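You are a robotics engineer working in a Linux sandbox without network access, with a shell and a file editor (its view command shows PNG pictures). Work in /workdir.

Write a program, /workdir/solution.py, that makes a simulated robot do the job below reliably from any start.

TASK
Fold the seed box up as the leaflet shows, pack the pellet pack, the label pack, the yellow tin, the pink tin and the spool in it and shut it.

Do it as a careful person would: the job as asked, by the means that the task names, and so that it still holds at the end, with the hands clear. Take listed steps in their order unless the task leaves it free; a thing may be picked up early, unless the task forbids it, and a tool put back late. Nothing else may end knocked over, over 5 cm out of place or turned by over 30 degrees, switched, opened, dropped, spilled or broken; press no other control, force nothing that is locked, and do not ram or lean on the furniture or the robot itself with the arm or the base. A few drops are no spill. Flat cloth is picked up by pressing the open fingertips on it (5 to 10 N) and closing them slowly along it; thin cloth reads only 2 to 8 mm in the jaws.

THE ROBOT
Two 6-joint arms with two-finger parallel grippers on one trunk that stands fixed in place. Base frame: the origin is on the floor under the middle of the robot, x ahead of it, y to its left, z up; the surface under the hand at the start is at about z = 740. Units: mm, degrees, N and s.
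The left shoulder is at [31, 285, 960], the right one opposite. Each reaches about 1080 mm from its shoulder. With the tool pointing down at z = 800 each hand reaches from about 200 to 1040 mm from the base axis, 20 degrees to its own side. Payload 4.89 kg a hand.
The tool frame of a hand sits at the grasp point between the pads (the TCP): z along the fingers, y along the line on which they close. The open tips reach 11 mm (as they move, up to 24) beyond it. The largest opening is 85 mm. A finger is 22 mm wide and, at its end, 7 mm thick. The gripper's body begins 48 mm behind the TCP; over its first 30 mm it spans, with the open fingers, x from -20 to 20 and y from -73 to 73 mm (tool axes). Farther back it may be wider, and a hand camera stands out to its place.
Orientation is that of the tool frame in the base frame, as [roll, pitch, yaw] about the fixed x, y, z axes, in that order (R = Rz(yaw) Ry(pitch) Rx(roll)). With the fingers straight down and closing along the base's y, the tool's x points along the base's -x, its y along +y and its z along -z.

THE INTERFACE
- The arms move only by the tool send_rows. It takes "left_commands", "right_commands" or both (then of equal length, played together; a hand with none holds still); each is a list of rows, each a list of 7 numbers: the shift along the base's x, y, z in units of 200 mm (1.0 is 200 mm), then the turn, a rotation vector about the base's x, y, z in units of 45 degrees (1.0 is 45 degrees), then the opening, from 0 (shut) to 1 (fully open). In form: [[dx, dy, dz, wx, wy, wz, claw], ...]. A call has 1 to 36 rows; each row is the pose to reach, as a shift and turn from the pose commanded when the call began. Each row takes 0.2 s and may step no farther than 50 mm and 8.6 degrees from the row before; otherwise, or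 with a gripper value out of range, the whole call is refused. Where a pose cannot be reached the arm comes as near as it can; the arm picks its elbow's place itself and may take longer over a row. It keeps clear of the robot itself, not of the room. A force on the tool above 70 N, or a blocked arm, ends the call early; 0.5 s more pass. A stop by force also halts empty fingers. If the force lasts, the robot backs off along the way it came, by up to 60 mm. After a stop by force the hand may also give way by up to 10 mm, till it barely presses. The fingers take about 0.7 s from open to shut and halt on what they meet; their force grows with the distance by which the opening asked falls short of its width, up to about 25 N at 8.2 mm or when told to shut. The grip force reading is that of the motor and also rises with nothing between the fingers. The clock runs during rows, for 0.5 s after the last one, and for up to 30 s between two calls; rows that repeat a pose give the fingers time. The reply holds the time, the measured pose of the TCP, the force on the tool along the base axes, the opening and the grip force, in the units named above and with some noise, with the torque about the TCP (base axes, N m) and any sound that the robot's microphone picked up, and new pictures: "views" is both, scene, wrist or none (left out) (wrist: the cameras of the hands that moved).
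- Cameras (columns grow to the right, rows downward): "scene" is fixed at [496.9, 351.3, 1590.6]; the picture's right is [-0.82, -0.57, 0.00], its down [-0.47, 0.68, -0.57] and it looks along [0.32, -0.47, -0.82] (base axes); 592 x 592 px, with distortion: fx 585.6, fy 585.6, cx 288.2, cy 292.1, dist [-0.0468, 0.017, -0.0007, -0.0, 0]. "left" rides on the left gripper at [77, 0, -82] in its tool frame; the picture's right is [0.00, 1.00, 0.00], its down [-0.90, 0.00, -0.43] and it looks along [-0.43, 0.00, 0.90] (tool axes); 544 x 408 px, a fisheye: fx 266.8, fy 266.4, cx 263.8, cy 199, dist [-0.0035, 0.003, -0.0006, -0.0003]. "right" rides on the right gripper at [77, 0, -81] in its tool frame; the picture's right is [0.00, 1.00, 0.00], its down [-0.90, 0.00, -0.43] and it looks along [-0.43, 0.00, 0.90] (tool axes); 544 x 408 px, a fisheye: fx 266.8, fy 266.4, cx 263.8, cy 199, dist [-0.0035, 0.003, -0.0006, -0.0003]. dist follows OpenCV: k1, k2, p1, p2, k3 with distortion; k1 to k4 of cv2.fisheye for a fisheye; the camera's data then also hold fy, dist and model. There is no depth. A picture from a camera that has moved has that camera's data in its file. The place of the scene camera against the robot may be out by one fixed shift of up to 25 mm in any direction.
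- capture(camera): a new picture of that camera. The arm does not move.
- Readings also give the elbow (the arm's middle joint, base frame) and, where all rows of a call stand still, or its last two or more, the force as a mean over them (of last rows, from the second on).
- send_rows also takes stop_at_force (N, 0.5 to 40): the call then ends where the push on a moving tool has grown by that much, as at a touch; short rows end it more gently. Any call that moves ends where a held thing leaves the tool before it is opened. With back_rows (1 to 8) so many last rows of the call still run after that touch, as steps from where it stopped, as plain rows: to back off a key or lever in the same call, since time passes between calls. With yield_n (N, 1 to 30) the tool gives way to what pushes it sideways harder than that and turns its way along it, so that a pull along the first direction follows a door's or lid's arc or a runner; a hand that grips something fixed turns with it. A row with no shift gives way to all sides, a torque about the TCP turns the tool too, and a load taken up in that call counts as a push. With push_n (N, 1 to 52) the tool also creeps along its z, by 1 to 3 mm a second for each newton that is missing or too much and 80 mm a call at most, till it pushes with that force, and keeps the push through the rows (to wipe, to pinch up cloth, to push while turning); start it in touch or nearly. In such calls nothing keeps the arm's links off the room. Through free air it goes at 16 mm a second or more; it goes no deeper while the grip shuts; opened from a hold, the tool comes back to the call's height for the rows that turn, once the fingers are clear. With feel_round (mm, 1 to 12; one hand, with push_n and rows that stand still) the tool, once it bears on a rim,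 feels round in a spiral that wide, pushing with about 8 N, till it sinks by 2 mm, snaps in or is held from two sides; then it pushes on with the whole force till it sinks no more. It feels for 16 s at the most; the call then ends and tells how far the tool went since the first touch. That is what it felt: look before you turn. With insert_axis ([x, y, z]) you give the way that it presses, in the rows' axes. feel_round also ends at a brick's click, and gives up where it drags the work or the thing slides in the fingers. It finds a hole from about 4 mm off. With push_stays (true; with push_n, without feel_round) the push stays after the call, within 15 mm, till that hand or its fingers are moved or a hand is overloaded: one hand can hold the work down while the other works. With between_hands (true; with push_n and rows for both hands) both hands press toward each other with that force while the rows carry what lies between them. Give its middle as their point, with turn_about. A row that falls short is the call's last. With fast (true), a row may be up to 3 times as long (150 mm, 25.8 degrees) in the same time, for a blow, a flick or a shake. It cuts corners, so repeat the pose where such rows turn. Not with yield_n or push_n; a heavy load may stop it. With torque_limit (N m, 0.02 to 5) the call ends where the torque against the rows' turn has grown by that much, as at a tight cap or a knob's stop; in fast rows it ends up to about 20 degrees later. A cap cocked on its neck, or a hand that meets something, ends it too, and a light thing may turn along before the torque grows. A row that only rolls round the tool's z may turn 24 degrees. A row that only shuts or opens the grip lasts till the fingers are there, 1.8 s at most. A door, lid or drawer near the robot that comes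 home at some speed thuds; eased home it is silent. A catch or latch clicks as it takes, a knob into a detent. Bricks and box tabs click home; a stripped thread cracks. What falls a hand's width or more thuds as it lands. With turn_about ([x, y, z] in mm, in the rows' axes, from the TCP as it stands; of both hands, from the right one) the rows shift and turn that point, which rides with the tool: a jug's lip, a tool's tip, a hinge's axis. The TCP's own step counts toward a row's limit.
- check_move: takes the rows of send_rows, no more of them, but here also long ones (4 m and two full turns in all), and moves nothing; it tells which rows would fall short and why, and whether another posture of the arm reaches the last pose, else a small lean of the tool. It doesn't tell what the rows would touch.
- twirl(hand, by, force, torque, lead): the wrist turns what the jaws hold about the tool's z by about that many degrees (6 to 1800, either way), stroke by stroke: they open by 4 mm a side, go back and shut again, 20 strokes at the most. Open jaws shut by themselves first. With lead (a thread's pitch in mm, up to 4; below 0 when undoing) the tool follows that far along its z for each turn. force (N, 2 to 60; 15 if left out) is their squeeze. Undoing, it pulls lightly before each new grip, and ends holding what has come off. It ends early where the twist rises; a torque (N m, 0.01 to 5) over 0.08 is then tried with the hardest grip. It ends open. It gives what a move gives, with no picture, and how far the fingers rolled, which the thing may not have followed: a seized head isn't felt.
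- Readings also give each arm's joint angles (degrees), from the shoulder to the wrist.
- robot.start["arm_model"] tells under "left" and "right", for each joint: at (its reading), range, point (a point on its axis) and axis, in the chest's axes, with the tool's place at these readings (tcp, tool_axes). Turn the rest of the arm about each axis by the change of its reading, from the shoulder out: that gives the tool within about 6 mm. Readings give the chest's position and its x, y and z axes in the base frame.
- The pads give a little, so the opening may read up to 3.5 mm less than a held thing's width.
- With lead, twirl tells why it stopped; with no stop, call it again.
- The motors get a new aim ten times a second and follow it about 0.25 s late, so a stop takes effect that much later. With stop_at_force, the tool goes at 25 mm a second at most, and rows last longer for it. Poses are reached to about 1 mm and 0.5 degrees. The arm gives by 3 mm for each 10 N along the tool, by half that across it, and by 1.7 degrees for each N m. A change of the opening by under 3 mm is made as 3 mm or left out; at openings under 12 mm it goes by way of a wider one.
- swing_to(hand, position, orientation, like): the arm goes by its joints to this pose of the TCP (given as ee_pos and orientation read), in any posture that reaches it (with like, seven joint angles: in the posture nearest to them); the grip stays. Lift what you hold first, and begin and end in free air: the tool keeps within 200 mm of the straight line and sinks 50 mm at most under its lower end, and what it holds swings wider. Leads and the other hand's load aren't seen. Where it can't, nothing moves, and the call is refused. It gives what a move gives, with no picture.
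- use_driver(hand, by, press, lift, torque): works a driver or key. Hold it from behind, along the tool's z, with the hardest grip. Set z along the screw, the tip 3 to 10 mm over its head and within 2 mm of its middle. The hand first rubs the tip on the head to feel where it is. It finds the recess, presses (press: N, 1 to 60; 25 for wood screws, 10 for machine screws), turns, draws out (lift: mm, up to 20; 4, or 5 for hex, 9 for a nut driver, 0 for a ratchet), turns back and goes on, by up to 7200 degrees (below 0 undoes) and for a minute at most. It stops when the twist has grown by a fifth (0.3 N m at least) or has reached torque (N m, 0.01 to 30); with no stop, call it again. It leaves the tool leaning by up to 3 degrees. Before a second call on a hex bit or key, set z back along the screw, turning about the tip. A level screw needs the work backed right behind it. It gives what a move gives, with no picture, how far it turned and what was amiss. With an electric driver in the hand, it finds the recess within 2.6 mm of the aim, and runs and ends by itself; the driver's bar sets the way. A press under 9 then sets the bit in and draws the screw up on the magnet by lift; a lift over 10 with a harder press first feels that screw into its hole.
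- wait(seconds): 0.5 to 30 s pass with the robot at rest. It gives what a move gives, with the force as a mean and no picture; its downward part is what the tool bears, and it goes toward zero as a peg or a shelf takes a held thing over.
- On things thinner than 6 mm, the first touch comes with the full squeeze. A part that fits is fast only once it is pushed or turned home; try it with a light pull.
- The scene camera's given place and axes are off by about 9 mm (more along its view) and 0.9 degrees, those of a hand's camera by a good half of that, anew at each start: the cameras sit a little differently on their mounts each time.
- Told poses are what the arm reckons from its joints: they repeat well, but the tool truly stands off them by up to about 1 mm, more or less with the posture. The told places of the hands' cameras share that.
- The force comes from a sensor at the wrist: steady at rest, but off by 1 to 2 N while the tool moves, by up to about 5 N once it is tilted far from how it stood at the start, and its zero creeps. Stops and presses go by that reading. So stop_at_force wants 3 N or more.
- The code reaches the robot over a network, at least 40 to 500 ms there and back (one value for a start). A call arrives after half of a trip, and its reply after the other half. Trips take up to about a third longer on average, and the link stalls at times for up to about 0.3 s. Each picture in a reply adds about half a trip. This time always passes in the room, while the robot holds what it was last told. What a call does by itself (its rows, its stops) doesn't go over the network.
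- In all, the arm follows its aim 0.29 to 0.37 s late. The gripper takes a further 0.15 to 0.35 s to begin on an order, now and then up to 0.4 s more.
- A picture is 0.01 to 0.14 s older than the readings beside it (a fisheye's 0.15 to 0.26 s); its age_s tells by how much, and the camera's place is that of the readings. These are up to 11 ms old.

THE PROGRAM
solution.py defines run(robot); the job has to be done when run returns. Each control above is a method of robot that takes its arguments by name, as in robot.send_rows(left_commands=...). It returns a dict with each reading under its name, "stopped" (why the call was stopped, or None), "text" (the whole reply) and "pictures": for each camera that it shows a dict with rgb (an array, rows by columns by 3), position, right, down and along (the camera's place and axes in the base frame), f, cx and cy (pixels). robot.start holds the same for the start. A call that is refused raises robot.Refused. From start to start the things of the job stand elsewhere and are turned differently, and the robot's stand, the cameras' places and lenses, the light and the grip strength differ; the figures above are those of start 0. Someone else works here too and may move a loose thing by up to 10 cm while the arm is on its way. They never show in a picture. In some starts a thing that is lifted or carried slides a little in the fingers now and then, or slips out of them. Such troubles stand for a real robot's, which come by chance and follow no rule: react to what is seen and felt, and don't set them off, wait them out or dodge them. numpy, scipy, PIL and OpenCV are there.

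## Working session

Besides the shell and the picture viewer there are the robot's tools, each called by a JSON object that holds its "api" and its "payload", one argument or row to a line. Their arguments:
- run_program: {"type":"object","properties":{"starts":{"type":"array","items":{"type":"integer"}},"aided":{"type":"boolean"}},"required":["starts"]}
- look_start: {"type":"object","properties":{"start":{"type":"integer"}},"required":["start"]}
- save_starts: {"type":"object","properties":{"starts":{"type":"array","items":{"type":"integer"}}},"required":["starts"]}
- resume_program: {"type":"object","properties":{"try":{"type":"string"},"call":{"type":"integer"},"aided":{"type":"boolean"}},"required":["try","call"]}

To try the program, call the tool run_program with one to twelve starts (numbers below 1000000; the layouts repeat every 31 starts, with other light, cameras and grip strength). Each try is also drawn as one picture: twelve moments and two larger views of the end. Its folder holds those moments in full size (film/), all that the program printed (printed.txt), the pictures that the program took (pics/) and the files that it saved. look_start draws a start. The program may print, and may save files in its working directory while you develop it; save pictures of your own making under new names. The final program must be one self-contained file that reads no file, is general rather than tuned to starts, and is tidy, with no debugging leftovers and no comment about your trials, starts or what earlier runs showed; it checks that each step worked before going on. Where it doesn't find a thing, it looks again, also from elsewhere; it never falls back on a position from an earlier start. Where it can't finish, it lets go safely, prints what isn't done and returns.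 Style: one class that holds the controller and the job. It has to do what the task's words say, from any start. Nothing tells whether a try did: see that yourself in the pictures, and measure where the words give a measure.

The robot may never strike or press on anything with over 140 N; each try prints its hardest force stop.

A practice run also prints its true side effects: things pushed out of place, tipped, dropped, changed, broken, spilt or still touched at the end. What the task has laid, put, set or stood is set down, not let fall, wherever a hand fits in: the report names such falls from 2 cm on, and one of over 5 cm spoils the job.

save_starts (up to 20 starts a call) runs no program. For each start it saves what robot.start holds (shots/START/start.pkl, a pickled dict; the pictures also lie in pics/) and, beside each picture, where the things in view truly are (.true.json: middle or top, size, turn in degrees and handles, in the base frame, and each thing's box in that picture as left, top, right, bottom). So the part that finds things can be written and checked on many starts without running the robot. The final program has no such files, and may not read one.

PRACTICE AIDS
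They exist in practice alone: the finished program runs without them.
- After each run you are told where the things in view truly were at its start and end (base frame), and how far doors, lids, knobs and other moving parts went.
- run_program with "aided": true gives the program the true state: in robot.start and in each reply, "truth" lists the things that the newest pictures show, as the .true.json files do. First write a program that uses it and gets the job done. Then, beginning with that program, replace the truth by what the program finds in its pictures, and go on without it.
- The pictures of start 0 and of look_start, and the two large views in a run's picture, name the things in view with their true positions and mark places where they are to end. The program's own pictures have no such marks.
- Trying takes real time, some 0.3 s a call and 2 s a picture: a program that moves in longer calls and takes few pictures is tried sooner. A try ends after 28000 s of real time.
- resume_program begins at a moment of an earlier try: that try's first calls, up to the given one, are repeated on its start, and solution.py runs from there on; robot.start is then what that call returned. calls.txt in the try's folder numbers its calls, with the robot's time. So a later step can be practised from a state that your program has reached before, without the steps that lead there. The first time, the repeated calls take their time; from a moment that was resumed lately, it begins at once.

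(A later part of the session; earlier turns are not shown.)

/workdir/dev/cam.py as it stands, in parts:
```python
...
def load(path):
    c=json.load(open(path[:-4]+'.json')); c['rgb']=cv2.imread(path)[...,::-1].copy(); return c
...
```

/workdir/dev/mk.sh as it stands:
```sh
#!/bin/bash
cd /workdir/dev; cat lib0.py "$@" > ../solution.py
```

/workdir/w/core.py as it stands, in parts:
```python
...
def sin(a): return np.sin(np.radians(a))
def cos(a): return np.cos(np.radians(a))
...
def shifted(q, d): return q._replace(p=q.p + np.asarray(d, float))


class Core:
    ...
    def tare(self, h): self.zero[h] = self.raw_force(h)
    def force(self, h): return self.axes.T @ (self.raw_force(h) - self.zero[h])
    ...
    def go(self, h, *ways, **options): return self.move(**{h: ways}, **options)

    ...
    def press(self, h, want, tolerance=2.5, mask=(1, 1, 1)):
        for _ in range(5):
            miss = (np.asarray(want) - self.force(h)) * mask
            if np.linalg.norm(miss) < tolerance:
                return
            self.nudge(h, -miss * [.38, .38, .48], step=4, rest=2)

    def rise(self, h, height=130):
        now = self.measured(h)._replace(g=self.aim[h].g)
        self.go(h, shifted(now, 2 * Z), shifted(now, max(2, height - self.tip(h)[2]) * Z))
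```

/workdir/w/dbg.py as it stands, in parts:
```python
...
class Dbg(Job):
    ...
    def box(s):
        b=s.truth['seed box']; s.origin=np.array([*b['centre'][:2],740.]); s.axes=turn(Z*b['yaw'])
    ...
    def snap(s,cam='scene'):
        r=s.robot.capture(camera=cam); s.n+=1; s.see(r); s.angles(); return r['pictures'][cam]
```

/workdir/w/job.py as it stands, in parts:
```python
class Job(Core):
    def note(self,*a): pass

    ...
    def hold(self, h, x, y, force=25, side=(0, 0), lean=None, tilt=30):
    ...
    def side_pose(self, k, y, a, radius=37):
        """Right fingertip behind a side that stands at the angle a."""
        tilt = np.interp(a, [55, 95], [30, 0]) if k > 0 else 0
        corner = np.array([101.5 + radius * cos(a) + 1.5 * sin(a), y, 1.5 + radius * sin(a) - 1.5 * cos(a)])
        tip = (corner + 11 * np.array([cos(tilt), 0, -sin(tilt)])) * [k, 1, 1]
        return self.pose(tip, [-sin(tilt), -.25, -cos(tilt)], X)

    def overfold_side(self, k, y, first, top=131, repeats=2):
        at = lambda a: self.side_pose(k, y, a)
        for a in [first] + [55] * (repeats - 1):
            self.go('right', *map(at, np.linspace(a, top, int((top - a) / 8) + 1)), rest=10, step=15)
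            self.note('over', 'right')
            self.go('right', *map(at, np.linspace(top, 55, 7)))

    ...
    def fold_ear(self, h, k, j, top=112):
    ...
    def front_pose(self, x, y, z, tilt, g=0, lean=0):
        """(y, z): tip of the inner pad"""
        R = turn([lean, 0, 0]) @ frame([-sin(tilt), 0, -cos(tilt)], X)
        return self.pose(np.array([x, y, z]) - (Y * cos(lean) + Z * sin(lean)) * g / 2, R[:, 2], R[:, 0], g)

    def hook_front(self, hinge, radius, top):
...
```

```bash
cd /workdir; cat w/job.py; echo ------; cat w/dbg.py; echo ------; cat w/t.py; echo -----; cat w/mk.sh
```

```text
class Job(Core):
    def note(self,*a): pass

    def drag(self, points, origin, yaw, force=11):
        """Slide the blank under one fingertip of each hand."""
        start, yaw0 = self.origin.copy(), azimuth(self.axes[:, 0])
        spin = wrap(yaw - yaw0)
        shape = {}
        for h in HANDS:
            away = unit((self.world(points[h]) - ARM_FOOT[h]) * [1, 1, 0])
            tilt = 20 if h == 'left' else 0
            shape[h] = frame(-Z * cos(tilt) + away * sin(tilt), -away), CARD + 11 * sin(tilt)
        def at(h, t, up):
            R, z = shape[h]
            tip = start + (origin - start) * t + turn(Z * (yaw0 + spin * t)) @ points[h] + Z * (z + up)
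            return Pose(tip - R[:, 2] * overreach(0), R, 0)
        self.move(rest=2, **{h: [at(h, 0, 110), at(h, 0, 5)] for h in HANDS})
        for h in HANDS: self.tare(h)
        sunk = -.5 * force
        self.move(step=4, rest=2, **{h: [at(h, 0, sunk)] for h in HANDS})
        self.note('down')
        n = int(max(np.linalg.norm(origin - start), abs(spin) * 4) / 6) + 1
        self.move(rest=1, **{h: [at(h, t, sunk) for t in np.arange(1, n + 1) / n] for h in HANDS})
        self.note('drag')
        self.move(**{h: [at(h, 1, 4), at(h, 1, 120)] for h in HANDS})

    def hold(self, h, x, y, force=25, side=(0, 0), lean=None, tilt=30):
        if lean is None:
            lean = [.4, -.9, 0] if h == 'left' else [.1, 1, 0]
        lean = unit(lean)
        q = self.pose([x, y, CARD + 11 * sin(tilt)], -Z * cos(tilt) - lean * sin(tilt), -lean)
        self.go(h, shifted(q, 120 * Z), shifted(q, 5 * Z), rest=2)
        self.tare(h)
        self.nudge(h, [0, 0, -5 - .35 * force], step=4, rest=2)
        self.press(h, [*side, force])
        self.note('hold', h)

    def side_pose(self, k, y, a, radius=37):
        """Right fingertip behind a side that stands at the angle a."""
        tilt = np.interp(a, [55, 95], [30, 0]) if k > 0 else 0
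        corner = np.array([101.5 + radius * cos(a) + 1.5 * sin(a), y, 1.5 + radius * sin(a) - 1.5 * cos(a)])
        tip = (corner + 11 * np.array([cos(tilt), 0, -sin(tilt)])) * [k, 1, 1]
        return self.pose(tip, [-sin(tilt), -.25, -cos(tilt)], X)

    def overfold_side(self, k, y, first, top=131, repeats=2):
        at = lambda a: self.side_pose(k, y, a)
        for a in [first] + [55] * (repeats - 1):
            self.go('right', *map(at, np.linspace(a, top, int((top - a) / 8) + 1)), rest=10, step=15)
            self.note('over', 'right')
            self.go('right', *map(at, np.linspace(top, 55, 7)))

    def fold_near_side(self, y=45):
        under = self.side_pose(1, y, -35, 50)
        out = self.axes @ X
        self.go('right', shifted(under, 25 * out + 150 * Z), shifted(under, 25 * out), under, rest=1)
        self.tare('right')
        self.overfold_side(1, y, -25)
        self.go('right', shifted(self.aim['right'], 20 * out), shifted(self.aim['right'], 30 * out + 110 * Z))

    def fold_far_side(self, y=-25, force=16):
        h = 'right'
        at = lambda d, up: self.pose([-152.7 - 11 - d, y, up])
        self.go(h, at(7, 130), at(7, 5), rest=2)
        self.tare(h)
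        self.go(h, at(7, -1.5), step=3, rest=2)
        self.note('table', h)
        self.go(h, at(-4, -1.5), step=3, rest=2)
        self.note('edge', h)
        self.press(h, [-force, 0, 2], 2)
        self.note('pressed')
        squeeze = self.axes.T @ (self.aim[h].p - self.measured(h).p)
        start = shifted(self.aim[h], -squeeze[2] * Z)
        r = 51.2 - squeeze[0]
        arc = lambda a: shifted(start, self.axes @ [r - r * cos(a) + sin(a), 0, r * sin(a) + cos(a)])
        self.go(h, *map(arc, (0, 4, 9, 15, 22, 30, 38, 46, 54, 62)), rest=2)
        self.note('arc')
        self.go(h, at(-18, 48), at(8, 45), self.pose([-170, 25, 8], [0, -.25, -1]), step=20)
        self.overfold_side(-1, 25, 15)
        self.rise(h)

    def fold_ear(self, h, k, j, top=112):
        z = unit([-.18 * k, -.15 if h == 'right' else .15, -1])
        def at(a):
            u, n = np.array([-k * sin(a), j * cos(a), 0]), np.array([k * cos(a), j * sin(a), 0])
            return self.pose([k * 107, j * 83.2, 17 + a / 15] + 44 * u + 13 * n, z, X)
        outside = self.pose([k * 160, j * 120, 16], z, X)
        self.go(h, shifted(outside, 100 * Z), outside)
        self.tare(h)
        self.go(h, *map(at, np.linspace(-15, top, 17)), rest=4, step=15)
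        self.note('ear', h)
        self.go(h, *map(at, np.linspace(top, 35, 7)), shifted(at(35), 100 * Z))

    def front_pose(self, x, y, z, tilt, g=0, lean=0):
        """(y, z): tip of the inner pad"""
        R = turn([lean, 0, 0]) @ frame([-sin(tilt), 0, -cos(tilt)], X)
        return self.pose(np.array([x, y, z]) - (Y * cos(lean) + Z * sin(lean)) * g / 2, R[:, 2], R[:, 0], g)

    def hook_front(self, hinge, radius, top):
        h = 'left'
        def at(a):
            z = 1.5 + radius * sin(a) - 8 * cos(a)
            x = np.interp(z, [-8, 10], [96, 84]) if a < 90 else 84
            return self.front_pose(x, hinge - radius * cos(a) - 9 * sin(a), z, np.interp(a, [30, 90], [40, 20]))
        first = -np.degrees(14 / radius)
        under = at(first)
        out = 30 * self.axes @ X
        self.go(h, shifted(under, out + 140 * Z), shifted(under, out), rest=1)
        self.tare(h)
        self.go(h, under, step=8, rest=1); self.note('under', h)
        self.go(h, *map(at, np.linspace(first, top, 20)), rest=5, views='wrist'); self.note('hooked', h)
        self.go(h, *map(at, np.linspace(top, 25, 8)), shifted(at(25), out), shifted(at(25), out + 110 * Z), views='wrist')

    def roll_front(self):
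        h = 'left'
        at = lambda y, z, g, lean: self.front_pose(55, y, z, 15, g, lean)
        self.go(h, at(-160, 140, 37, 25), at(-160, 62, 37, 25))
        self.tare(h)
        for w in [(-125, 70, 37, 25), (-100, 76, 37, 25), (-78, 73, 37, 25), (-62, 66, 37, 25), (-53, 56, 37, 22),
                  (-52, 46, 37, 15), (-54, 36, 35, 8), (-60, 27, 28, 3), (-68, 21, 20, 0), (-74, 19, 14, 0), (-79, 19, 9, 0), (-83, 19, 0, 0)]:
            self.go(h, at(*w), step=8, rest=2, views='wrist'); self.note(w, h)
------

np.set_printoptions(precision=1, suppress=True, linewidth=200)
class Dbg(Job):
    quiet=False
    def __init__(s, robot):
        super().__init__(robot); s.n=0; s.truth={}; s.seen={}; s.see(s.reply)
        for h in HANDS:
            if s.aim[h].g<2: s.aim[h]=s.aim[h]._replace(g=0)
        import pickle,os
        import glob
        val=lambda f: np.array(list(map(float,os.path.basename(f)[:-4].split('_'))))
        near=[f for f in glob.glob('/workdir/w/st/*.pkl') if s.reply['time_s']>1 and (abs(val(f)-val(s.key()))<[.6,8,8]).all()]
        if near:
            d=pickle.load(open(max(near,key=os.path.getmtime),'rb')); s.n=d.pop('n'); s.aim={h:Pose(*q) for h,q in d.pop('aim').items()}
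            s.__dict__.update(d); s.see(s.reply); print('state loaded')
    def key(s): return '/workdir/w/st/%.1f_%.0f_%.0f.pkl'%(s.reply['time_s'],sum(s.reply['left_ee_pos'])*10,sum(s.reply['right_ee_pos'])*10)
    def move(s,**kw):
        import pickle
        try: return super().move(**kw)
        finally:
            d={k:v for k,v in s.__dict__.items() if k not in('robot','reply','aim')}; d['aim']={h:tuple(q) for h,q in s.aim.items()}
            try: pickle.dump(d,open(s.key(),'wb'))
            except Exception as e: print('nosave',e)
    def see(s,r):
        s.seen={x['name'].replace('seed box ',''):x for x in r.get('truth') or []}; s.truth.update(s.seen)
    def box(s):
        b=s.truth['seed box']; s.origin=np.array([*b['centre'][:2],740.]); s.axes=turn(Z*b['yaw'])
    def sent(s,rows):
        s.n+=1; s.see(s.reply)
        known=('stopped in','time_s','left_','right_','chest','left joints allow','right joints allow')
        extra=[l for l in s.reply['text'].split('\n') if not l.startswith(known)]
        if extra or s.reply['stopped']: print(f'#{s.n} >>',' / '.join(extra)[:300], str(s.reply['stopped'] or '')[:60])
        if s.reply.get('pictures'): s.angles()
    def note(s,tag,*hs):
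        if s.quiet: return
        t=f'#{s.n} {tag} t={s.reply["time_s"]:.0f}'
        for h in hs or HANDS:
            m=s.measured(h)
            t+=f' | {h[0].upper()} {s.tip(h)} e{s.axes.T@(m.p-s.aim[h].p)} F{s.force(h)} g{m.g:.1f}'
        print(t)
    def angles(s):
        ab=lambda n: ''.join(w[0] for w in n.split()).upper() if ' ' in n else n
        b=s.seen.get('seed box')
        print('    ',' '.join(f'{ab(n)}={x["now"]:.0f}' for n,x in sorted(s.seen.items()) if 'now' in x and abs(x['now'])>=.5),('box',b['centre'],b['yaw'],b['tilt']) if b else '')
    def snap(s,cam='scene'):
        r=s.robot.capture(camera=cam); s.n+=1; s.see(r); s.angles(); return r['pictures'][cam]
------
def run(robot):
    s=Dbg(robot); s.quiet=True
    at=lambda a: s.side_pose(1,45,a)
    s.go('right',shifted(at(50),100*Z),at(50))
    for i,w in enumerate([0,0,0,0,0,0,2,0,4]):
        s.go('right',*map(at,np.linspace(60,136,10)),rest=3,views='wrist' if i in(0,8) else None)
        for _ in range(w): s.reply=robot.wait(seconds=30)
        print(i,w,end='')
        s.go('right',*map(at,np.linspace(136,50,10)),views='wrist')
-----
#!/bin/bash
cd /workdir/w; cat core.py job.py dbg.py "$@" > ../solution.py
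```

View /workdir/leaf.png

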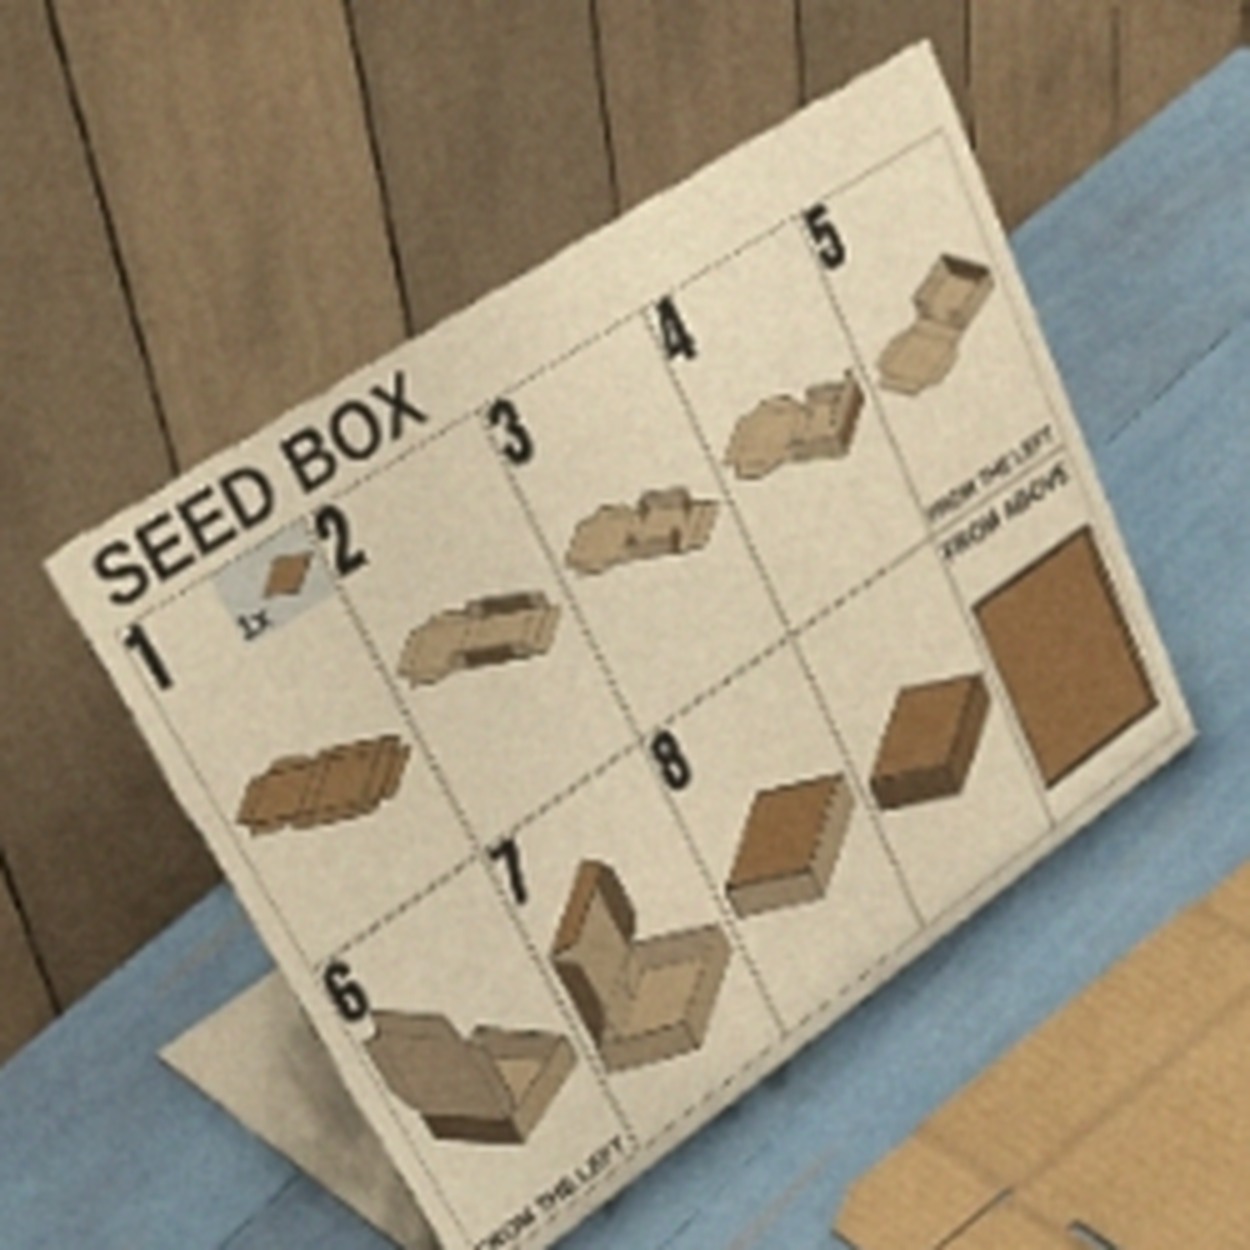

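```bash
cd /workdir; ls runs; ls runs/023_start9 runs/023_start9/pics runs/023_start9/film; cat runs/023_start9/calls.txt | head -100; cat runs/023_start9/printed.txt | cut -c1-220 | head -80
```

```text
003_start0
004_start0
005_start9
006_start9
007_start9
008_start9
009_start9
010_start9
011_start9
012_start0
013_start0
014_start9
015_start9
016_start9
017_start9
018_start9
019_start9
020_start9
021_start9
022_start9
023_start9
024_start9
runs/023_start9:
calls.txt
film
film.png
pics
printed.txt
solution.py

runs/023_start9/film:
00_0s.png
01_18s.png
02_35s.png
03_55s.png
04_67s.png
05_85s.png
06_100s.png
07_122s.png
08_143s.png
09_172s.png
10_192s.png
11_225s.png

runs/023_start9/pics:
049_left.json
049_left.png
066_left.json
066_left.png
079_right.json
079_right.png
088_left.json
088_left.png
090_left.json
090_left.png
098_left.json
098_left.png
100_left.json
100_left.png
102_left.json
102_left.png
103_left.json
103_left.png
104_left.json
104_left.png
106_left.json
106_left.png
107_left.json
107_left.png
108_left.json
108_left.png
109_left.json
109_left.png
110_left.json
110_left.png
111_left.json
111_left.png
113_left.json
113_left.png
114_left.json
114_left.png
115_left.json
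115_left.png
116_right.json
116_right.png
1 4.1 s send_rows
2 6.0 s send_rows
3 10.8 s send_rows
4 12.4 s send_rows
5 12.5 s capture
6 14.6 s send_rows
7 16.4 s send_rows
8 17.8 s send_rows
9 19.4 s send_rows
10 19.6 s capture
11 21.1 s send_rows
12 27.3 s send_rows
13 29.2 s send_rows
14 30.9 s send_rows
15 32.2 s send_rows
16 35.2 s send_rows
17 42.0 s send_rows
18 44.9 s send_rows
19 49.7 s send_rows
20 52.7 s send_rows
21 55.2 s send_rows
22 56.8 s send_rows
23 58.1 s send_rows
24 61.7 s send_rows
25 63.5 s send_rows
26 65.5 s send_rows
27 66.9 s send_rows
28 70.1 s send_rows
29 72.3 s send_rows
30 78.3 s send_rows
31 80.5 s send_rows
32 85.3 s send_rows
33 87.6 s send_rows
34 89.2 s send_rows
35 89.4 s capture
36 91.1 s send_rows
37 92.5 s send_rows
38 94.8 s send_rows
39 100.0 s send_rows
40 102.8 s send_rows
41 106.5 s send_rows
42 111.7 s send_rows
43 114.5 s send_rows
44 117.3 s send_rows
45 122.5 s send_rows
46 125.3 s send_rows
47 125.5 s capture
48 127.2 s send_rows
49 128.8 s send_rows
50 133.6 s send_rows
51 135.6 s send_rows
52 137.0 s send_rows
53 138.4 s send_rows
54 143.2 s send_rows
55 148.4 s send_rows
56 152.1 s send_rows
57 152.3 s capture
58 153.6 s send_rows
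59 156.2 s send_rows
60 158.4 s send_rows
61 159.8 s send_rows
62 161.2 s send_rows
63 163.9 s send_rows
64 165.7 s send_rows
65 171.5 s send_rows
66 174.8 s send_rows
67 176.1 s send_rows
68 178.7 s send_rows
69 180.7 s send_rows
70 182.1 s send_rows
71 184.3 s send_rows
72 186.1 s send_rows
73 191.9 s send_rows
74 195.1 s send_rows
75 197.4 s send_rows
76 199.7 s send_rows
77 201.7 s send_rows
78 203.6 s send_rows
79 205.5 s send_rows
80 207.2 s send_rows
81 209.3 s send_rows
82 211.6 s send_rows
83 213.1 s send_rows
84 214.6 s send_rows
85 216.9 s send_rows
86 218.4 s send_rows
87 224.6 s send_rows
88 224.9 s capture
state loaded
     LS=75 RS=74 ('box', [666.0, -280.0, 741.0], 179.0, 0)
     LFE=66 LS=74 RBE=60 RS=73 ('box', [666.0, -280.0, 741.0], 179.0, 0)
     LBE=58 LFE=66 LS=74 RBE=60 RFE=59 RS=72 ('box', [666.0, -280.0, 741.0], 179.0, 0)
#62 hold t=161 | R [ -10.1 -116.     7.9] e[-3.4  0.3 13.7] F[ 0.  -1.3 32.1] g0.0
#64 under t=166 | L [  95.9 -168.4  -20.1] e[-0.1  0.1 -0.6] F[ 2.3 -0.4  0.2] g0.0
     IW=9 LBE=58 LFE=67 LS=74 RFE=67 RS=72 WT=111 ('box', [664.0, -279.0, 742.0], 177.0, 0)
#65 hooked t=172 | L [  82.9 -132.8   35.5] e[-1.  -0.9  0.5] F[-0.2 -4.6  0.3] g0.0
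     IW=1 LBE=58 LFE=66 LS=74 RFE=59 RS=72 WT=59 ('box', [664.0, -279.0, 742.0], 177.0, 0)
#70 hold t=182 | R [ 9.8 30.7  7.9] e[-2.5  0.6 10.5] F[ 1.7 -0.1 27.2] g0.0
#72 under t=186 | L [  97.5 -118.4  -21.3] e[ 1.6  0.5 -1.7] F[ 5.9 -1.6 -0.1] g0.0
     FW=93 LBE=58 LS=69 RBE=60 RFE=110 RS=65 WT=46 ('box', [668.0, -283.0, 741.0], 173.0, 0)
#73 hooked t=192 | L [  84.2 -101.5   36.8] e[ 0.2 -2.5 -1.9] F[ 2.2 -5.7 -1.9] g0.0
     FW=47 LBE=58 LS=69 RBE=60 RFE=66 RS=65 WT=47 ('box', [668.0, -283.0, 741.0], 173.0, 0)
     FW=47 LBE=58 LS=69 RBE=60 RFE=67 RS=65 WT=52 ('box', [668.0, -283.0, 741.0], 173.0, 0)
#76 (-125, 70, 37, 25) t=200 | L [  55.4 -141.6   61.7] e[ 0.4  0.2 -0.5] F[-0.2 -0.5 -0.3] g36.7
     FW=61 IW=1 LBE=58 LS=68 RBE=60 RFE=76 RS=65 WT=63 ('box', [667.0, -283.0, 741.0], 173.0, 0)
#77 (-100, 76, 37, 25) t=202 | L [  55.2 -116.3   67.9] e[ 0.2  0.4 -0.3] F[-0.4 -1.2 -0.5] g36.7
     FW=76 IW=1 LBE=58 LS=68 RBE=60 RFE=95 RS=65 WT=65 ('box', [667.0, -283.0, 741.0], 173.0, 0)
#78 (-78, 73, 37, 25) t=204 | L [ 54.8 -94.7  65.5] e[-0.2 -0.1  0.3] F[ 0.1 -2.1  0.6] g36.7
     FW=89 IW=2 LBE=58 LS=72 RBE=60 RFE=118 RS=69 WT=66 ('box', [667.0, -283.0, 741.0], 173.0, 0)
#79 (-62, 66, 37, 25) t=206 | L [ 54.9 -79.   59.8] e[-0.2 -0.3  1.5] F[ 1.3 -2.2  4.4] g37.2
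     FW=97 IW=3 LBE=58 LS=77 RBE=60 RFE=133 RS=76 WT=67 ('box', [667.0, -283.0, 741.0], 173.0, 0)
#80 (-53, 56, 37, 22) t=207 | L [ 54.9 -70.1  55.1] e[-0.  -0.2  5.8] F[ 2.1 -3.4 11.8] g37.9
     FW=97 IW=5 LBE=58 LS=78 RBE=60 RFE=135 RS=77 WT=68 ('box', [667.0, -283.0, 741.0], 173.0, 0)
#81 (-52, 46, 37, 15) t=209 | L [ 54.7 -67.9  55.9] e[-0.3  1.5 14.2] F[ 3.6  0.4 25.3] g40.1
     FW=96 IW=7 LBE=58 LS=80 RBE=60 RFE=137 RS=79 WT=70 ('box', [667.0, -283.0, 741.0], 173.0, 0)
#82 (-54, 36, 35, 8) t=212 | L [ 54.6 -65.7  56.3] e[-0.2  4.8 22.2] F[ 4.6  5.6 38.9] g38.4
     FW=95 IW=7 LBE=58 LS=81 RBE=60 RFE=138 RS=80 WT=72 ('box', [667.0, -283.0, 741.0], 173.0, 0)
#83 (-60, 27, 28, 3) t=213 | L [ 54.4 -65.7  56.6] e[-0.4  7.1 29.3] F[ 5.1  7.4 48.3] g36.7
     FW=95 IW=7 LBE=58 LS=82 RBE=60 RFE=140 RS=82 WT=74 ('box', [667.0, -283.0, 741.0], 173.0, 0)
#84 (-68, 21, 20, 0) t=215 | L [ 54.8 -66.8  57.8] e[ 0.1  9.8 36.3] F[ 8.1 12.4 59.5] g25.7
     FW=92 IW=-5 LBE=58 LS=89 RBE=60 RFE=142 RS=89 WT=93 ('box', [667.0, -283.0, 741.0], 173.0, 0)
#85 (-74, 19, 14, 0) t=217 | L [ 54.2 -74.5  55.2] e[-0.4  5.8 36.1] F[ 8.8  7.6 64.1] g15.6
     FW=91 IW=-5 LBE=58 LS=89 RBE=60 RFE=141 RS=89 WT=93 ('box', [667.0, -283.0, 741.0], 172.0, 0)
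#86 (-79, 19, 9, 0) t=218 | L [ 54.2 -74.1  56.1] e[-0.4  8.8 37. ] F[ 8.4 11.2 64.7] g7.7
     FW=91 IW=-5 LBE=58 LS=90 RBE=60 RFE=141 RS=90 WT=94 ('box', [667.0, -283.0, 741.0], 172.0, 0)
#87 (-83, 19, 0, 0) t=225 | L [ 54.1 -75.4  55.8] e[-0.5  7.  36.6] F[ 8.6  9.1 64.8] g7.7
     FW=91 IW=-5 LBE=58 LS=90 RBE=60 RFE=141 RS=90 WT=94 ('box', [667.0, -283.0, 741.0], 172.0, 0)
```

```bash
cd /workdir; cat dev/cam.py; python -c "
import json
d=json.load(open('shots/9/pics/000_scene.true.json'))
for t in d['things']: print(json.dumps(t)[:400])
"; nproc; python -c "import mujoco" 
```

```text
import numpy as np, cv2, json
def project(c, P):
    P=np.asarray(P,float)-np.array(c['position'])
    x=P@np.array(c['right']); y=P@np.array(c['down']); z=P@np.array(c['along'])
    k=c['dist']
    if c['model']=='fisheye':
        r=np.hypot(x,y)+1e-9; t=np.arctan2(r,z)
        s=t*(1+k[0]*t**2+k[1]*t**4+k[2]*t**6+k[3]*t**8)/r
        u,v=x*s,y*s
    else:
        a,b=x/z,y/z; r2=a*a+b*b; s=1+k[0]*r2+k[1]*r2**2+k[4]*r2**3
        u=a*s+2*k[2]*a*b+k[3]*(r2+2*a*a); v=b*s+k[2]*(r2+2*b*b)+2*k[3]*a*b
    return np.stack([c['cx']+c['f']*u,c['cy']+c['fy']*v],-1)
def ray(c,uv):
    uv=np.asarray(uv,float).reshape(-1,1,2)
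    K=np.array([[c['f'],0,c['cx']],[0,c['fy'],c['cy']],[0,0,1]])
    if c['model']=='fisheye': n=cv2.fisheye.undistortPoints(uv,K,np.array(c['dist'],float))
    else: n=cv2.undistortPoints(uv,K,np.array(c['dist'],float))
    n=n.reshape(-1,2)
    return n[:,:1]*np.array(c['right'])+n[:,1:]*np.array(c['down'])+np.array(c['along'])
def onplane(c,uv,z):
    d=ray(c,uv); p=np.array(c['position']); return p+d*((z-p[2])/d[:,2:])
def load(path):
    c=json.load(open(path[:-4]+'.json')); c['rgb']=cv2.imread(path)[...,::-1].copy(); return c
def ortho(c,org,ex,ey,w,h,interp=cv2.INTER_CUBIC):
    i,j=np.meshgrid(np.arange(w),np.arange(h))
    P=np.array(org,float)+i[...,None]*np.array(ex,float)+j[...,None]*np.array(ey,float)
    uv=project(c,P).astype(np.float32)
    return cv2.remap(c['rgb'],uv[...,0],uv[...,1],interp)
{"name": "seed box", "centre": [752.0, -245.0, 741.0], "size": [203.0, 173.0, 3.0], "yaw": 173.0, "tilt": 0, "foot_top_z": [740.0, 743.0], "box": [189, 203, 304, 282]}
{"name": "pellet pack", "centre": [655.0, 28.0, 752.0], "size": [75.0, 40.0, 24.0], "yaw": -159.0, "tilt": 0, "foot_top_z": [740.0, 764.0], "box": [266, 342, 314, 378]}
{"name": "seed box inside", "top": [752.0, -247.0, 743.0], "size": [176.0, 136.0], "yaw": 173.0}
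{"name": "label pack", "centre": [860.0, 242.0, 750.0], "size": [85.0, 30.0, 20.0], "yaw": 96.0, "tilt": 0, "foot_top_z": [740.0, 760.0], "box": [141, 450, 167, 510]}
{"name": "yellow tin", "centre": [898.0, 75.0, 751.0], "size": [50.0, 50.0, 22.0], "yaw": -42.0, "tilt": 0, "foot_top_z": [740.0, 762.0], "box": [132, 364, 164, 396]}
{"name": "pink tin", "centre": [952.0, -24.0, 751.0], "size": [50.0, 50.0, 22.0], "yaw": 1.0, "tilt": 0, "foot_top_z": [740.0, 762.0], "box": [115, 314, 144, 343]}
{"name": "spool", "centre": [638.0, 169.0, 753.0], "size": [44.0, 44.0, 26.0], "yaw": 156.0, "tilt": 0, "foot_top_z": [740.0, 766.0], "box": [283, 423, 311, 455]}
{"name": "seed box right back ear", "centre": [612.0, -340.0, 741.0], "handles": [[613.0, -362.0, 741.0]], "moves": "turns", "axis": [-0.99, 0.13, 0.0], "pivot": [615.0, -311.0, 741.0], "now": 0.0, "shut_open": [90.0, 0.0], "box": [304, 196, 328, 219]}
{"name": "seed box right side", "centre": [626.0, -229.0, 741.0], "moves": "turns", "axis": [0.13, 0.99, 0.0], "pivot": [651.0, -232.0, 741.0], "now": 0.0, "shut_open": [90.0, 0.0], "box": [290, 216, 327, 284]}
{"name": "seed box right lid wing", "centre": [608.0, -451.0, 741.0], "handles": [[592.0, -461.0, 741.0]], "moves": "turns", "axis": [0.13, 0.99, 0.0], "pivot": [628.0, -450.0, 741.0], "now": 0.0, "shut_open": [90.0, 0.0], "box": [305, 148, 332, 196]}
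{"name": "seed box back wall", "centre": [738.0, -356.0, 741.0], "moves": "turns", "axis": [-0.99, 0.13, 0.0], "pivot": [741.0, -331.0, 741.0], "now": -0.0, "shut_open": [90.0, 0.0], "box": [211, 185, 307, 214]}
{"name": "seed box right front ear", "centre": [640.0, -117.0, 741.0], "handles": [[647.0, -95.0, 741.0]], "moves": "turns", "axis": [0.99, -0.13, 0.0], "pivot": [636.0, -146.0, 741.0], "now": -0.0, "shut_open": [90.0, 0.0], "box": [286, 280, 315, 309]}
{"name": "seed box lid", "centre": [724.0, -462.0, 741.0], "moves": "turns", "axis": [-0.99, 0.13, 0.0], "pivot": [735.0, -381.0, 741.0], "now": 0.0, "shut_open": [90.0, 0.0], "box": [218, 137, 316, 196]}
{"name": "seed box front wall", "centre": [766.0, -134.0, 741.0], "moves": "turns", "axis": [0.99, -0.13, 0.0], "pivot": [763.0, -159.0, 741.0], "now": -0.0, "shut_open": [90.0, 0.0], "box": [182, 267, 290, 304]}
{"name": "seed box lid flap", "centre": [712.0, -564.0, 741.0], "handles": [[710.0, -578.0, 741.0]], "moves": "turns", "axis": [-0.99, 0.13, 0.0], "pivot": [714.0, -543.0, 741.0], "now": 0.0, "shut_open": [90.0, 0.0], "box": [237, 126, 313, 145]}
{"name": "seed box wall top", "centre": [770.0, -105.0, 741.0], "moves": "turns", "axis": [0.99, -0.13, 0.0], "pivot": [769.0, -108.0, 741.0], "now": -0.0, "shut_open": [90.0, 0.0], "box": [183, 289, 284, 306]}
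2
```

```bash
cd /workdir; python -c "
from PIL import Image
fs=['079_right','116_right','102_left','109_left']
im=Image.new('RGB',(1088,816))
for i,f in enumerate(fs): im.paste(Image.open(f'runs/023_start9/pics/{f}.png'),((i%2)*544,(i//2)*408))
im.save('/tmp/v.png')"
```

```text
(no output)
```

View /tmp/v.png

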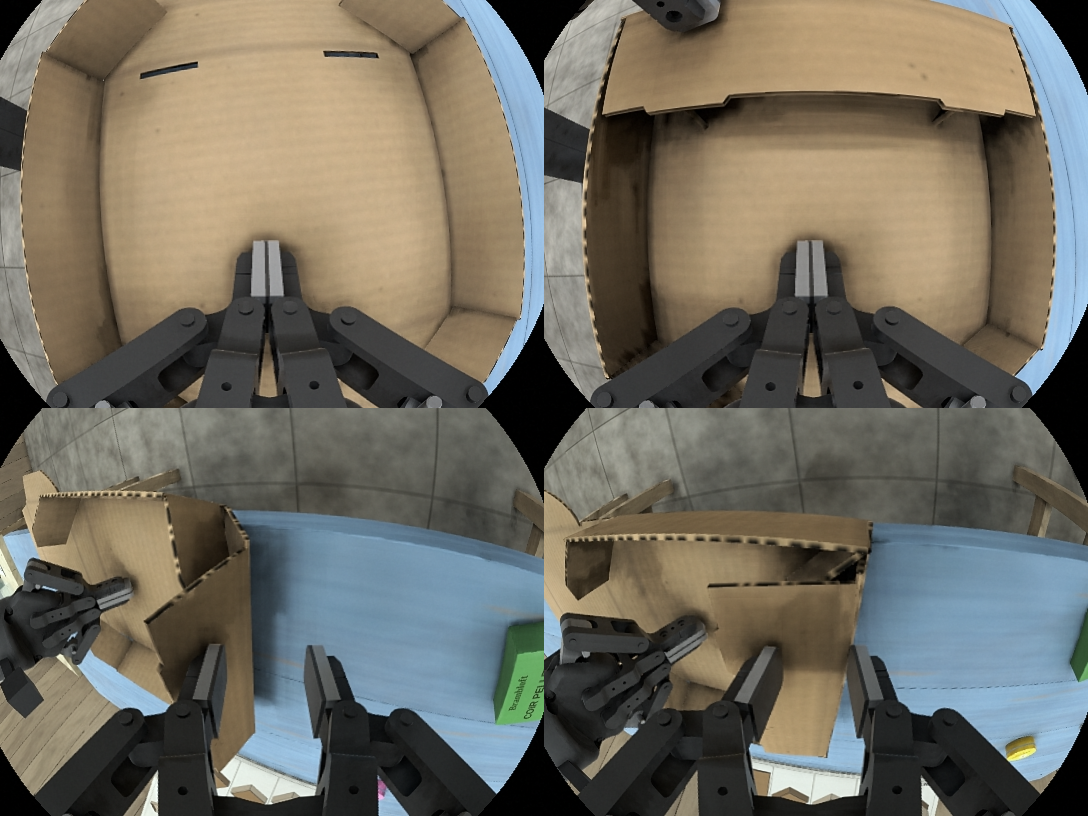

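```bash
cd /workdir; sed -n '/^def run/,$p' runs/023_start9/solution.py; cat runs/024_start9/printed.txt | cut -c1-200; sed -n '/^def run/,$p' runs/022_start9/solution.py;  sed -n '/^def run/,$p' runs/019_start9/solution.py; sed -n '/^def run/,$p' runs/020_start9/solution.py
```

```text
def run(robot):
    s=Dbg(robot); s.quiet=True
    s.fold_far_side(); s.snap('left')
    s.press('left',[0,0,25])
    s.fold_ear('right',-1,-1)
    s.fold_ear('right',-1,1)
    s.fold_ear('right',1,1); s.snap('left')
    s.rise('left'); s.go('left',shifted(s.aim['left'],[-50,150,0]))
    s.hold('right',10,30,force=25)
    s.fold_ear('left',1,-1); s.snap('right'); s.box(); s.quiet=False
    s.rise('right',50)
    s.hold('right',-10,-116,force=32)
    s.hook_front(-141,34,120); s.box()
    s.rise('right',50)
    s.hold('right',10,30,force=28)
    s.hook_front(-86.6,38,85); s.box()
    s.roll_front(); s.snap('right')
state loaded
     RS=134 ('box', [665.0, -280.0, 741.0], 179.0, 0)
0 0     RS=77 ('box', [665.0, -280.0, 741.0], 179.0, 0)
1 0     RFE=-0 RS=78 ('box', [666.0, -280.0, 741.0], 179.0, 0)
2 0     RFE=-0 RS=79 ('box', [666.0, -280.0, 741.0], 179.0, 0)
3 0     RBE=-0 RFE=-0 RS=79 ('box', [666.0, -280.0, 741.0], 179.0, 0)
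4 0     RBE=-1 RFE=-1 RS=80 ('box', [666.0, -280.0, 741.0], 180.0, 0)
5 0     RBE=-1 RFE=-1 RS=80 ('box', [666.0, -280.0, 741.0], 180.0, 0)
6 2     RBE=-1 RFE=-1 RS=80 ('box', [666.0, -280.0, 741.0], 180.0, 0)
7 0     RBE=-1 RFE=-1 RS=80 ('box', [666.0, -280.0, 741.0], 180.0, 0)
     RBE=-1 RFE=-1 RS=133 ('box', [666.0, -280.0, 741.0], 180.0, 0)
8 4     RBE=-1 RFE=-1 RS=80 ('box', [666.0, -280.0, 741.0], 180.0, 0)
def run(robot):
    s=Dbg(robot); s.quiet=True
    if 'seed box' not in s.truth: s.snap()
    s.box(); goal=np.array([663,-280,740.])
    for i in range(2):
        s.drag({'left':np.array([0,-115.,0]),'right':np.array([0,220.,0])},goal+.15*(goal-s.origin),180+.2*wrap(180-azimuth(s.axes[:,0])),force=12)
        s.snap('left'); s.box()
        if np.linalg.norm(s.origin-goal)<4: break
    s.go('right',shifted(s.aim['right'],[-100,0,50]))
    s.hold('left',10,-25,side=(-2,0))
    s.fold_near_side()
    s.press('left',[8,0,34])
    s.fold_far_side()
    s.press('left',[0,0,25])
    s.fold_ear('right',-1,-1)
    s.fold_ear('right',-1,1)
    s.fold_ear('right',1,1); s.snap('left')
    s.rise('left'); s.go('left',shifted(s.aim['left'],[-50,150,0]))
    s.hold('right',10,30,force=25)
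    s.fold_ear('left',1,-1); s.snap('right'); s.box(); s.quiet=False
    s.roll_front(); s.snap('right')
def run(robot):
    s=Dbg(robot)
    if 'seed box' not in s.truth: s.snap()
    s.box()
    s.drag({'left':np.array([0,-115.,0]),'right':np.array([0,220.,0])},np.array([656,-285,740.]),181,force=12)
    s.snap('left'); s.box()
    s.go('right',shifted(s.aim['right'],[-100,0,50]))
    s.hold('left',10,-25,side=(-2,0))
    s.fold_near_side()
    s.press('left',[8,0,34])
    s.fold_far_side()
    s.press('left',[0,0,20])
    s.fold_ear('right',-1,-1,lean=np.array([-.1,.1,0]))
    s.fold_ear('right',-1,1,lean=.2*Y)
    s.fold_ear('right',1,1,lean=.2*Y)
    s.rise('left'); s.go('left',shifted(s.aim['left'],[-50,150,0]))
    s.hold('right',10,30,force=20)
    s.fold_ear('left',1,-1,lean=-.2*Y); s.snap()
def run(robot):
    s=Dbg(robot); s.snap('left'); s.box(); s.note('0')
    h='right';k=j=-1
    hinge = np.array([k * 110, j * 83.2, 26]); z = unit(-Z - np.array([-.1,.1,0]))
    def at(a):
        u, n = np.array([-k * sin(a), j * cos(a), 0]), np.array([k * cos(a), j * sin(a), 0])
        return s.pose(hinge + 36 * u + 13 * n, z, X)
    s.go(h, shifted(at(-35), 100 * Z), at(-35),rest=2); s.tare(h)
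    for a in range(-15,160,15):
        s.go(h,at(a-7),at(a),rest=2,views='wrist'); s.note(a,h)
```

```bash
cd /workdir/w; python - <<'E'
s=open('job.py').read()
s=s.replace('''    def hold(self, h, x, y, force=25, side=(0, 0), lean=None, tilt=30):''','''    def hold(self, h, x, y, force=25, side=(0, 0), lean=None, tilt=30, g=0):''')
s=s.replace('''-Z * cos(tilt) - lean * sin(tilt), -lean)
        self.go(h, shifted(q, 120 * Z)''','''-Z * cos(tilt) - lean * sin(tilt), -lean, g)
        self.go(h, shifted(q, 120 * Z)''')
i=s.index('    def hook_front')
s=s[:i]+'''    def hook_front(self, hinge, radius, top):
        h = 'left'
        def at(a):
            z = 1.5 + radius * sin(a) - 8 * cos(a)
            x = np.interp(z, [-12, 10], [93, 82]) if a < 90 else 82
            return self.front_pose(x, hinge - radius * cos(a) - 9 * sin(a), z - 5 * max(0, cos(a)), np.interp(a, [25, 90], [55, 25]))
        first = -np.degrees(7 / radius)
        under = at(first)
        out = 35 * self.axes @ X
        self.go(h, shifted(under, out + 140 * Z), shifted(under, out), rest=1)
        self.tare(h)
        self.go(h, under, step=8, rest=1); self.note('under', h)
        self.go(h, *map(at, np.linspace(first, top, 20)), rest=5, views='wrist'); self.note('hooked', h)
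        self.go(h, *map(at, np.linspace(top, 25, 8)), shifted(at(25), out), shifted(at(25), out + 110 * Z), views='wrist')

    def roll_front(self):
        h = 'left'
        at = lambda y, z, g, lean: self.front_pose(55, y, z, 15, g, lean)
        self.go(h, at(-160, 140, 37, 25), at(-160, 62, 37, 25))
        self.tare(h)
        for w in [(-125, 70, 37, 25), (-100, 76, 37, 25), (-78, 73, 37, 25), (-66, 66, 37, 25), (-57, 56, 37, 22),
                  (-54, 46, 37, 15), (-54, 36, 35, 8), (-60, 27, 28, 3), (-68, 21, 20, 0), (-74, 19, 14, 0), (-79, 19, 9, 0), (-83, 19, 0, 0)]:
            self.go(h, at(*w), step=8, rest=2, views='wrist'); self.note(w, h)
            if np.linalg.norm(self.force(h)) > 30: return
'''
open('job.py','w').write(s)
E
cat > t.py <<'E'
def run(robot):
    s=Dbg(robot); s.quiet=False
    s.press('left',[0,0,25])
    for k in(-1,1):
        q=s.side_pose(k,25,50)
        s.go('right',shifted(q,100*Z),q); s.tare('right')
        s.overfold_side(k,25,55,top=153,repeats=2); s.rise('right'); s.snap('left')
    s.quiet=True
    s.fold_ear('right',-1,-1)
    s.fold_ear('right',-1,1)
    s.fold_ear('right',1,1); s.snap('left')
    s.rise('left'); s.go('left',shifted(s.aim['left'],[-50,150,0]))
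    s.hold('right',10,30,force=25,lean=Y,g=60)
    s.fold_ear('left',1,-1); s.snap('right'); s.box(); s.quiet=False
    s.rise('right',50)
    s.hold('right',-10,-116,force=32,lean=Y,g=60)
    s.hook_front(-141,34,120); s.box()
    s.rise('right',50)
    s.hold('right',10,30,force=28,lean=Y,g=60)
    s.hook_front(-86.6,38,85); s.box()
    s.roll_front(); s.snap('right')
E
./mk.sh t.py
```

```text
(no output)
```

{"api": "resume_program", "payload": {
  "try": "023_start9",
  "call": 35,
  "aided": true
}}

```text
start 9: the program crashed; ended at 95 s after 3 calls; force stops 1, the hardest at 92 N; side effects: seed box is still touched; picture: runs/025_start9/film.png
truly, at the start (base frame, mm): seed box middle [752.0, -245.0, 741.0], turned 173.0 degrees; pellet pack middle [655.0, 28.0, 752.0], turned -159.0 degrees; seed box inside top [752.0, -247.0, 743.0], turned 173.0 degrees; label pack middle [860.0, 242.0, 750.0], turned 96.0 degrees; yellow tin middle [898.0, 75.0, 751.0], turned -42.0 degrees; pink tin middle [952.0, -24.0, 751.0], turned 1.0 degrees; spool middle [638.0, 169.0, 753.0], turned 156.0 degrees; seed box right back ear middle [612.0, -340.0, 741.0], turned to 0.0 degrees (shut 90.0, open 0.0); seed box right side middle [626.0, -229.0, 741.0], turned to 0.0 degrees (shut 90.0, open 0.0); seed box right lid wing middle [608.0, -451.0, 741.0], turned to 0.0 degrees (shut 90.0, open 0.0); seed box back wall middle [738.0, -356.0, 741.0], turned to -0.0 degrees (shut 90.0, open 0.0); seed box right front ear middle [640.0, -117.0, 741.0], turned to -0.0 degrees (shut 90.0, open 0.0); seed box lid middle [724.0, -462.0, 741.0], turned to 0.0 degrees (shut 90.0, open 0.0); seed box front wall middle [766.0, -134.0, 741.0], turned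 to -0.0 degrees (shut 90.0, open 0.0); seed box lid flap middle [712.0, -564.0, 741.0], turned to 0.0 degrees (shut 90.0, open 0.0); seed box wall top middle [770.0, -105.0, 741.0], turned to -0.0 degrees (shut 90.0, open 0.0)
truly, at the end (base frame, mm): seed box middle [648.0, -272.0, 741.0], turned 179.0 degrees; pellet pack middle [655.0, 28.0, 752.0], turned -159.0 degrees; seed box inside top [648.0, -274.0, 743.0], turned 179.0 degrees; label pack middle [860.0, 242.0, 750.0], turned 96.0 degrees; yellow tin middle [898.0, 75.0, 751.0], turned -42.0 degrees; pink tin middle [952.0, -24.0, 751.0], turned 1.0 degrees; spool middle [638.0, 169.0, 753.0], turned 156.0 degrees; seed box front wall middle [649.0, -160.0, 742.0], turned to 0.0 degrees (shut 90.0, open 0.0); seed box right side middle [539.0, -271.0, 766.0], turned to 73.3 degrees (shut 90.0, open 0.0); seed box wall top middle [649.0, -131.0, 742.0], turned to 0.1 degrees (shut 90.0, open 0.0); seed box right front ear middle [540.0, -158.0, 766.0], turned to 0.0 degrees (shut 90.0, open 0.0); seed box left side middle [756.0, -274.0, 766.0], turned to 74.5 degrees (shut 90.0, open 0.0); seed box inner wall middle [650.0, -103.0, 742.0], turned to -0.0 degrees (shut 90.0, open 0.0); seed box left front ear middle [757.0, -161.0, 766.0], turned to 0.0 degrees (shut 90.0, open 0.0); seed box back wall middle [646.0, -385.0, 742.0], turned to 0.0 degrees (shut 90.0, open 0.0); seed box right back ear middle [537.0, -383.0, 766.0], turned to 0.0 degrees (shut 90.0, open 0.0)
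truly, parts that move: seed box right back ear turns from 90 (shut) to 0 (open) degrees: 0 at the start, 0 to 0 on the way, 0 at the end; seed box right side turns from 90 (shut) to 0 (open) degrees: 0 at the start, 0 to 73.6 on the way, 73.3 at the end; seed box right lid wing turns from 90 (shut) to 0 (open) degrees: 0 at the start, 0 to 0 on the way, 0 at the end; seed box back wall turns from 90 (shut) to 0 (open) degrees: -0 at the start, -0 to -0 on the way, 0 at the end; seed box right front ear turns from 90 (shut) to 0 (open) degrees: -0 at the start, -0 to -0 on the way, 0 at the end; seed box lid turns from 90 (shut) to 0 (open) degrees: 0 at the start, 0 to 0 on the way, 0 at the end; seed box front wall turns from 90 (shut) to 0 (open) degrees: -0 at the start, -0 to -0 on the way, 0 at the end; seed box lid flap turns from 90 (shut) to 0 (open) degrees: 0 at the start, 0 to 0 on the way, 0 at the end
#3 >> stops so far: 1, the hardest at 92 N stopped in row 7 (left hand): the force on the tool passed i
Traceback (most recent call last):
  File "solution.py", line 298, in run
    s.go('right',shifted(q,100*Z),q); s.tare('right')
    ~~~~^^^^^^^^^^^^^^^^^^^^^^^^^^^^
  File "solution.py", line 110, in go
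    def go(self, h, *ways, **options): return self.move(**{h: ways}, **options)
                                              ~~~~~~~~~^^^^^^^^^^^^^^^^^^^^^^^^
  File "solution.py", line 265, in move
    try: return super().move(**kw)
                ~~~~~~~~~~~~^^^^^^
  File "solution.py", line 103, in move
    raise RuntimeError('the arm was stopped: ' + (self.reply['stopped'] or 'out of reach'))
RuntimeError: the arm was stopped: stopped in row 7 (left hand): the force on the tool passed its limit at 92 N (the readings are from after the stop) (hand on the other arm); the commanded pose is now the measured one
```

```bash
cd /workdir; head -5 runs/025_start9/printed.txt | cut -c1-300; tail -5 runs/025_start9/calls.txt; ls -lt --time-style=full-iso w/st | head -8; ls -l --time-style=full-iso w/st/89*
```

```text
#3 >> stops so far: 1, the hardest at 92 N stopped in row 7 (left hand): the force on the tool passed i
Traceback (most recent call last):
34 89.2 s send_rows
35 89.4 s capture
36 91.1 s send_rows
37 92.5 s send_rows
38 94.5 s send_rows
total 1528
-rw-r--r-- 1 agent agent 4062 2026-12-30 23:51:17.008595628 +0000 94.5_11593_12779.pkl
-rw-r--r-- 1 agent agent 3796 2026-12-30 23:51:12.950027390 +0000 92.5_11763_13811.pkl
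-rw-r--r-- 1 agent agent 3796 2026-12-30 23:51:10.885623863 +0000 91.1_11762_13810.pkl
-rw-r--r-- 1 agent agent 4779 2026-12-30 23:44:40.670751482 +0000 298.7_11755_9712.pkl
-rw-r--r-- 1 agent agent 4779 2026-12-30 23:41:33.935346012 +0000 173.0_11755_10388.pkl
-rw-r--r-- 1 agent agent 4779 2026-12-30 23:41:27.572543501 +0000 169.5_11755_9712.pkl
-rw-r--r-- 1 agent agent 4779 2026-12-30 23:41:22.387535740 +0000 166.7_11755_10391.pkl
-rw-r--r-- 1 agent agent 4053 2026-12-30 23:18:20.092667861 +0000 w/st/89.1_11861_14310.pkl
-rw-r--r-- 1 agent agent 5056 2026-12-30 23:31:52.728502985 +0000 w/st/89.2_11761_13799.pkl
-rw-r--r-- 1 agent agent 5022 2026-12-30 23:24:24.959205964 +0000 w/st/89.2_11761_13800.pkl
-rw-r--r-- 1 agent agent 4779 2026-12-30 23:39:29.137237201 +0000 w/st/89.3_11756_9707.pkl
```

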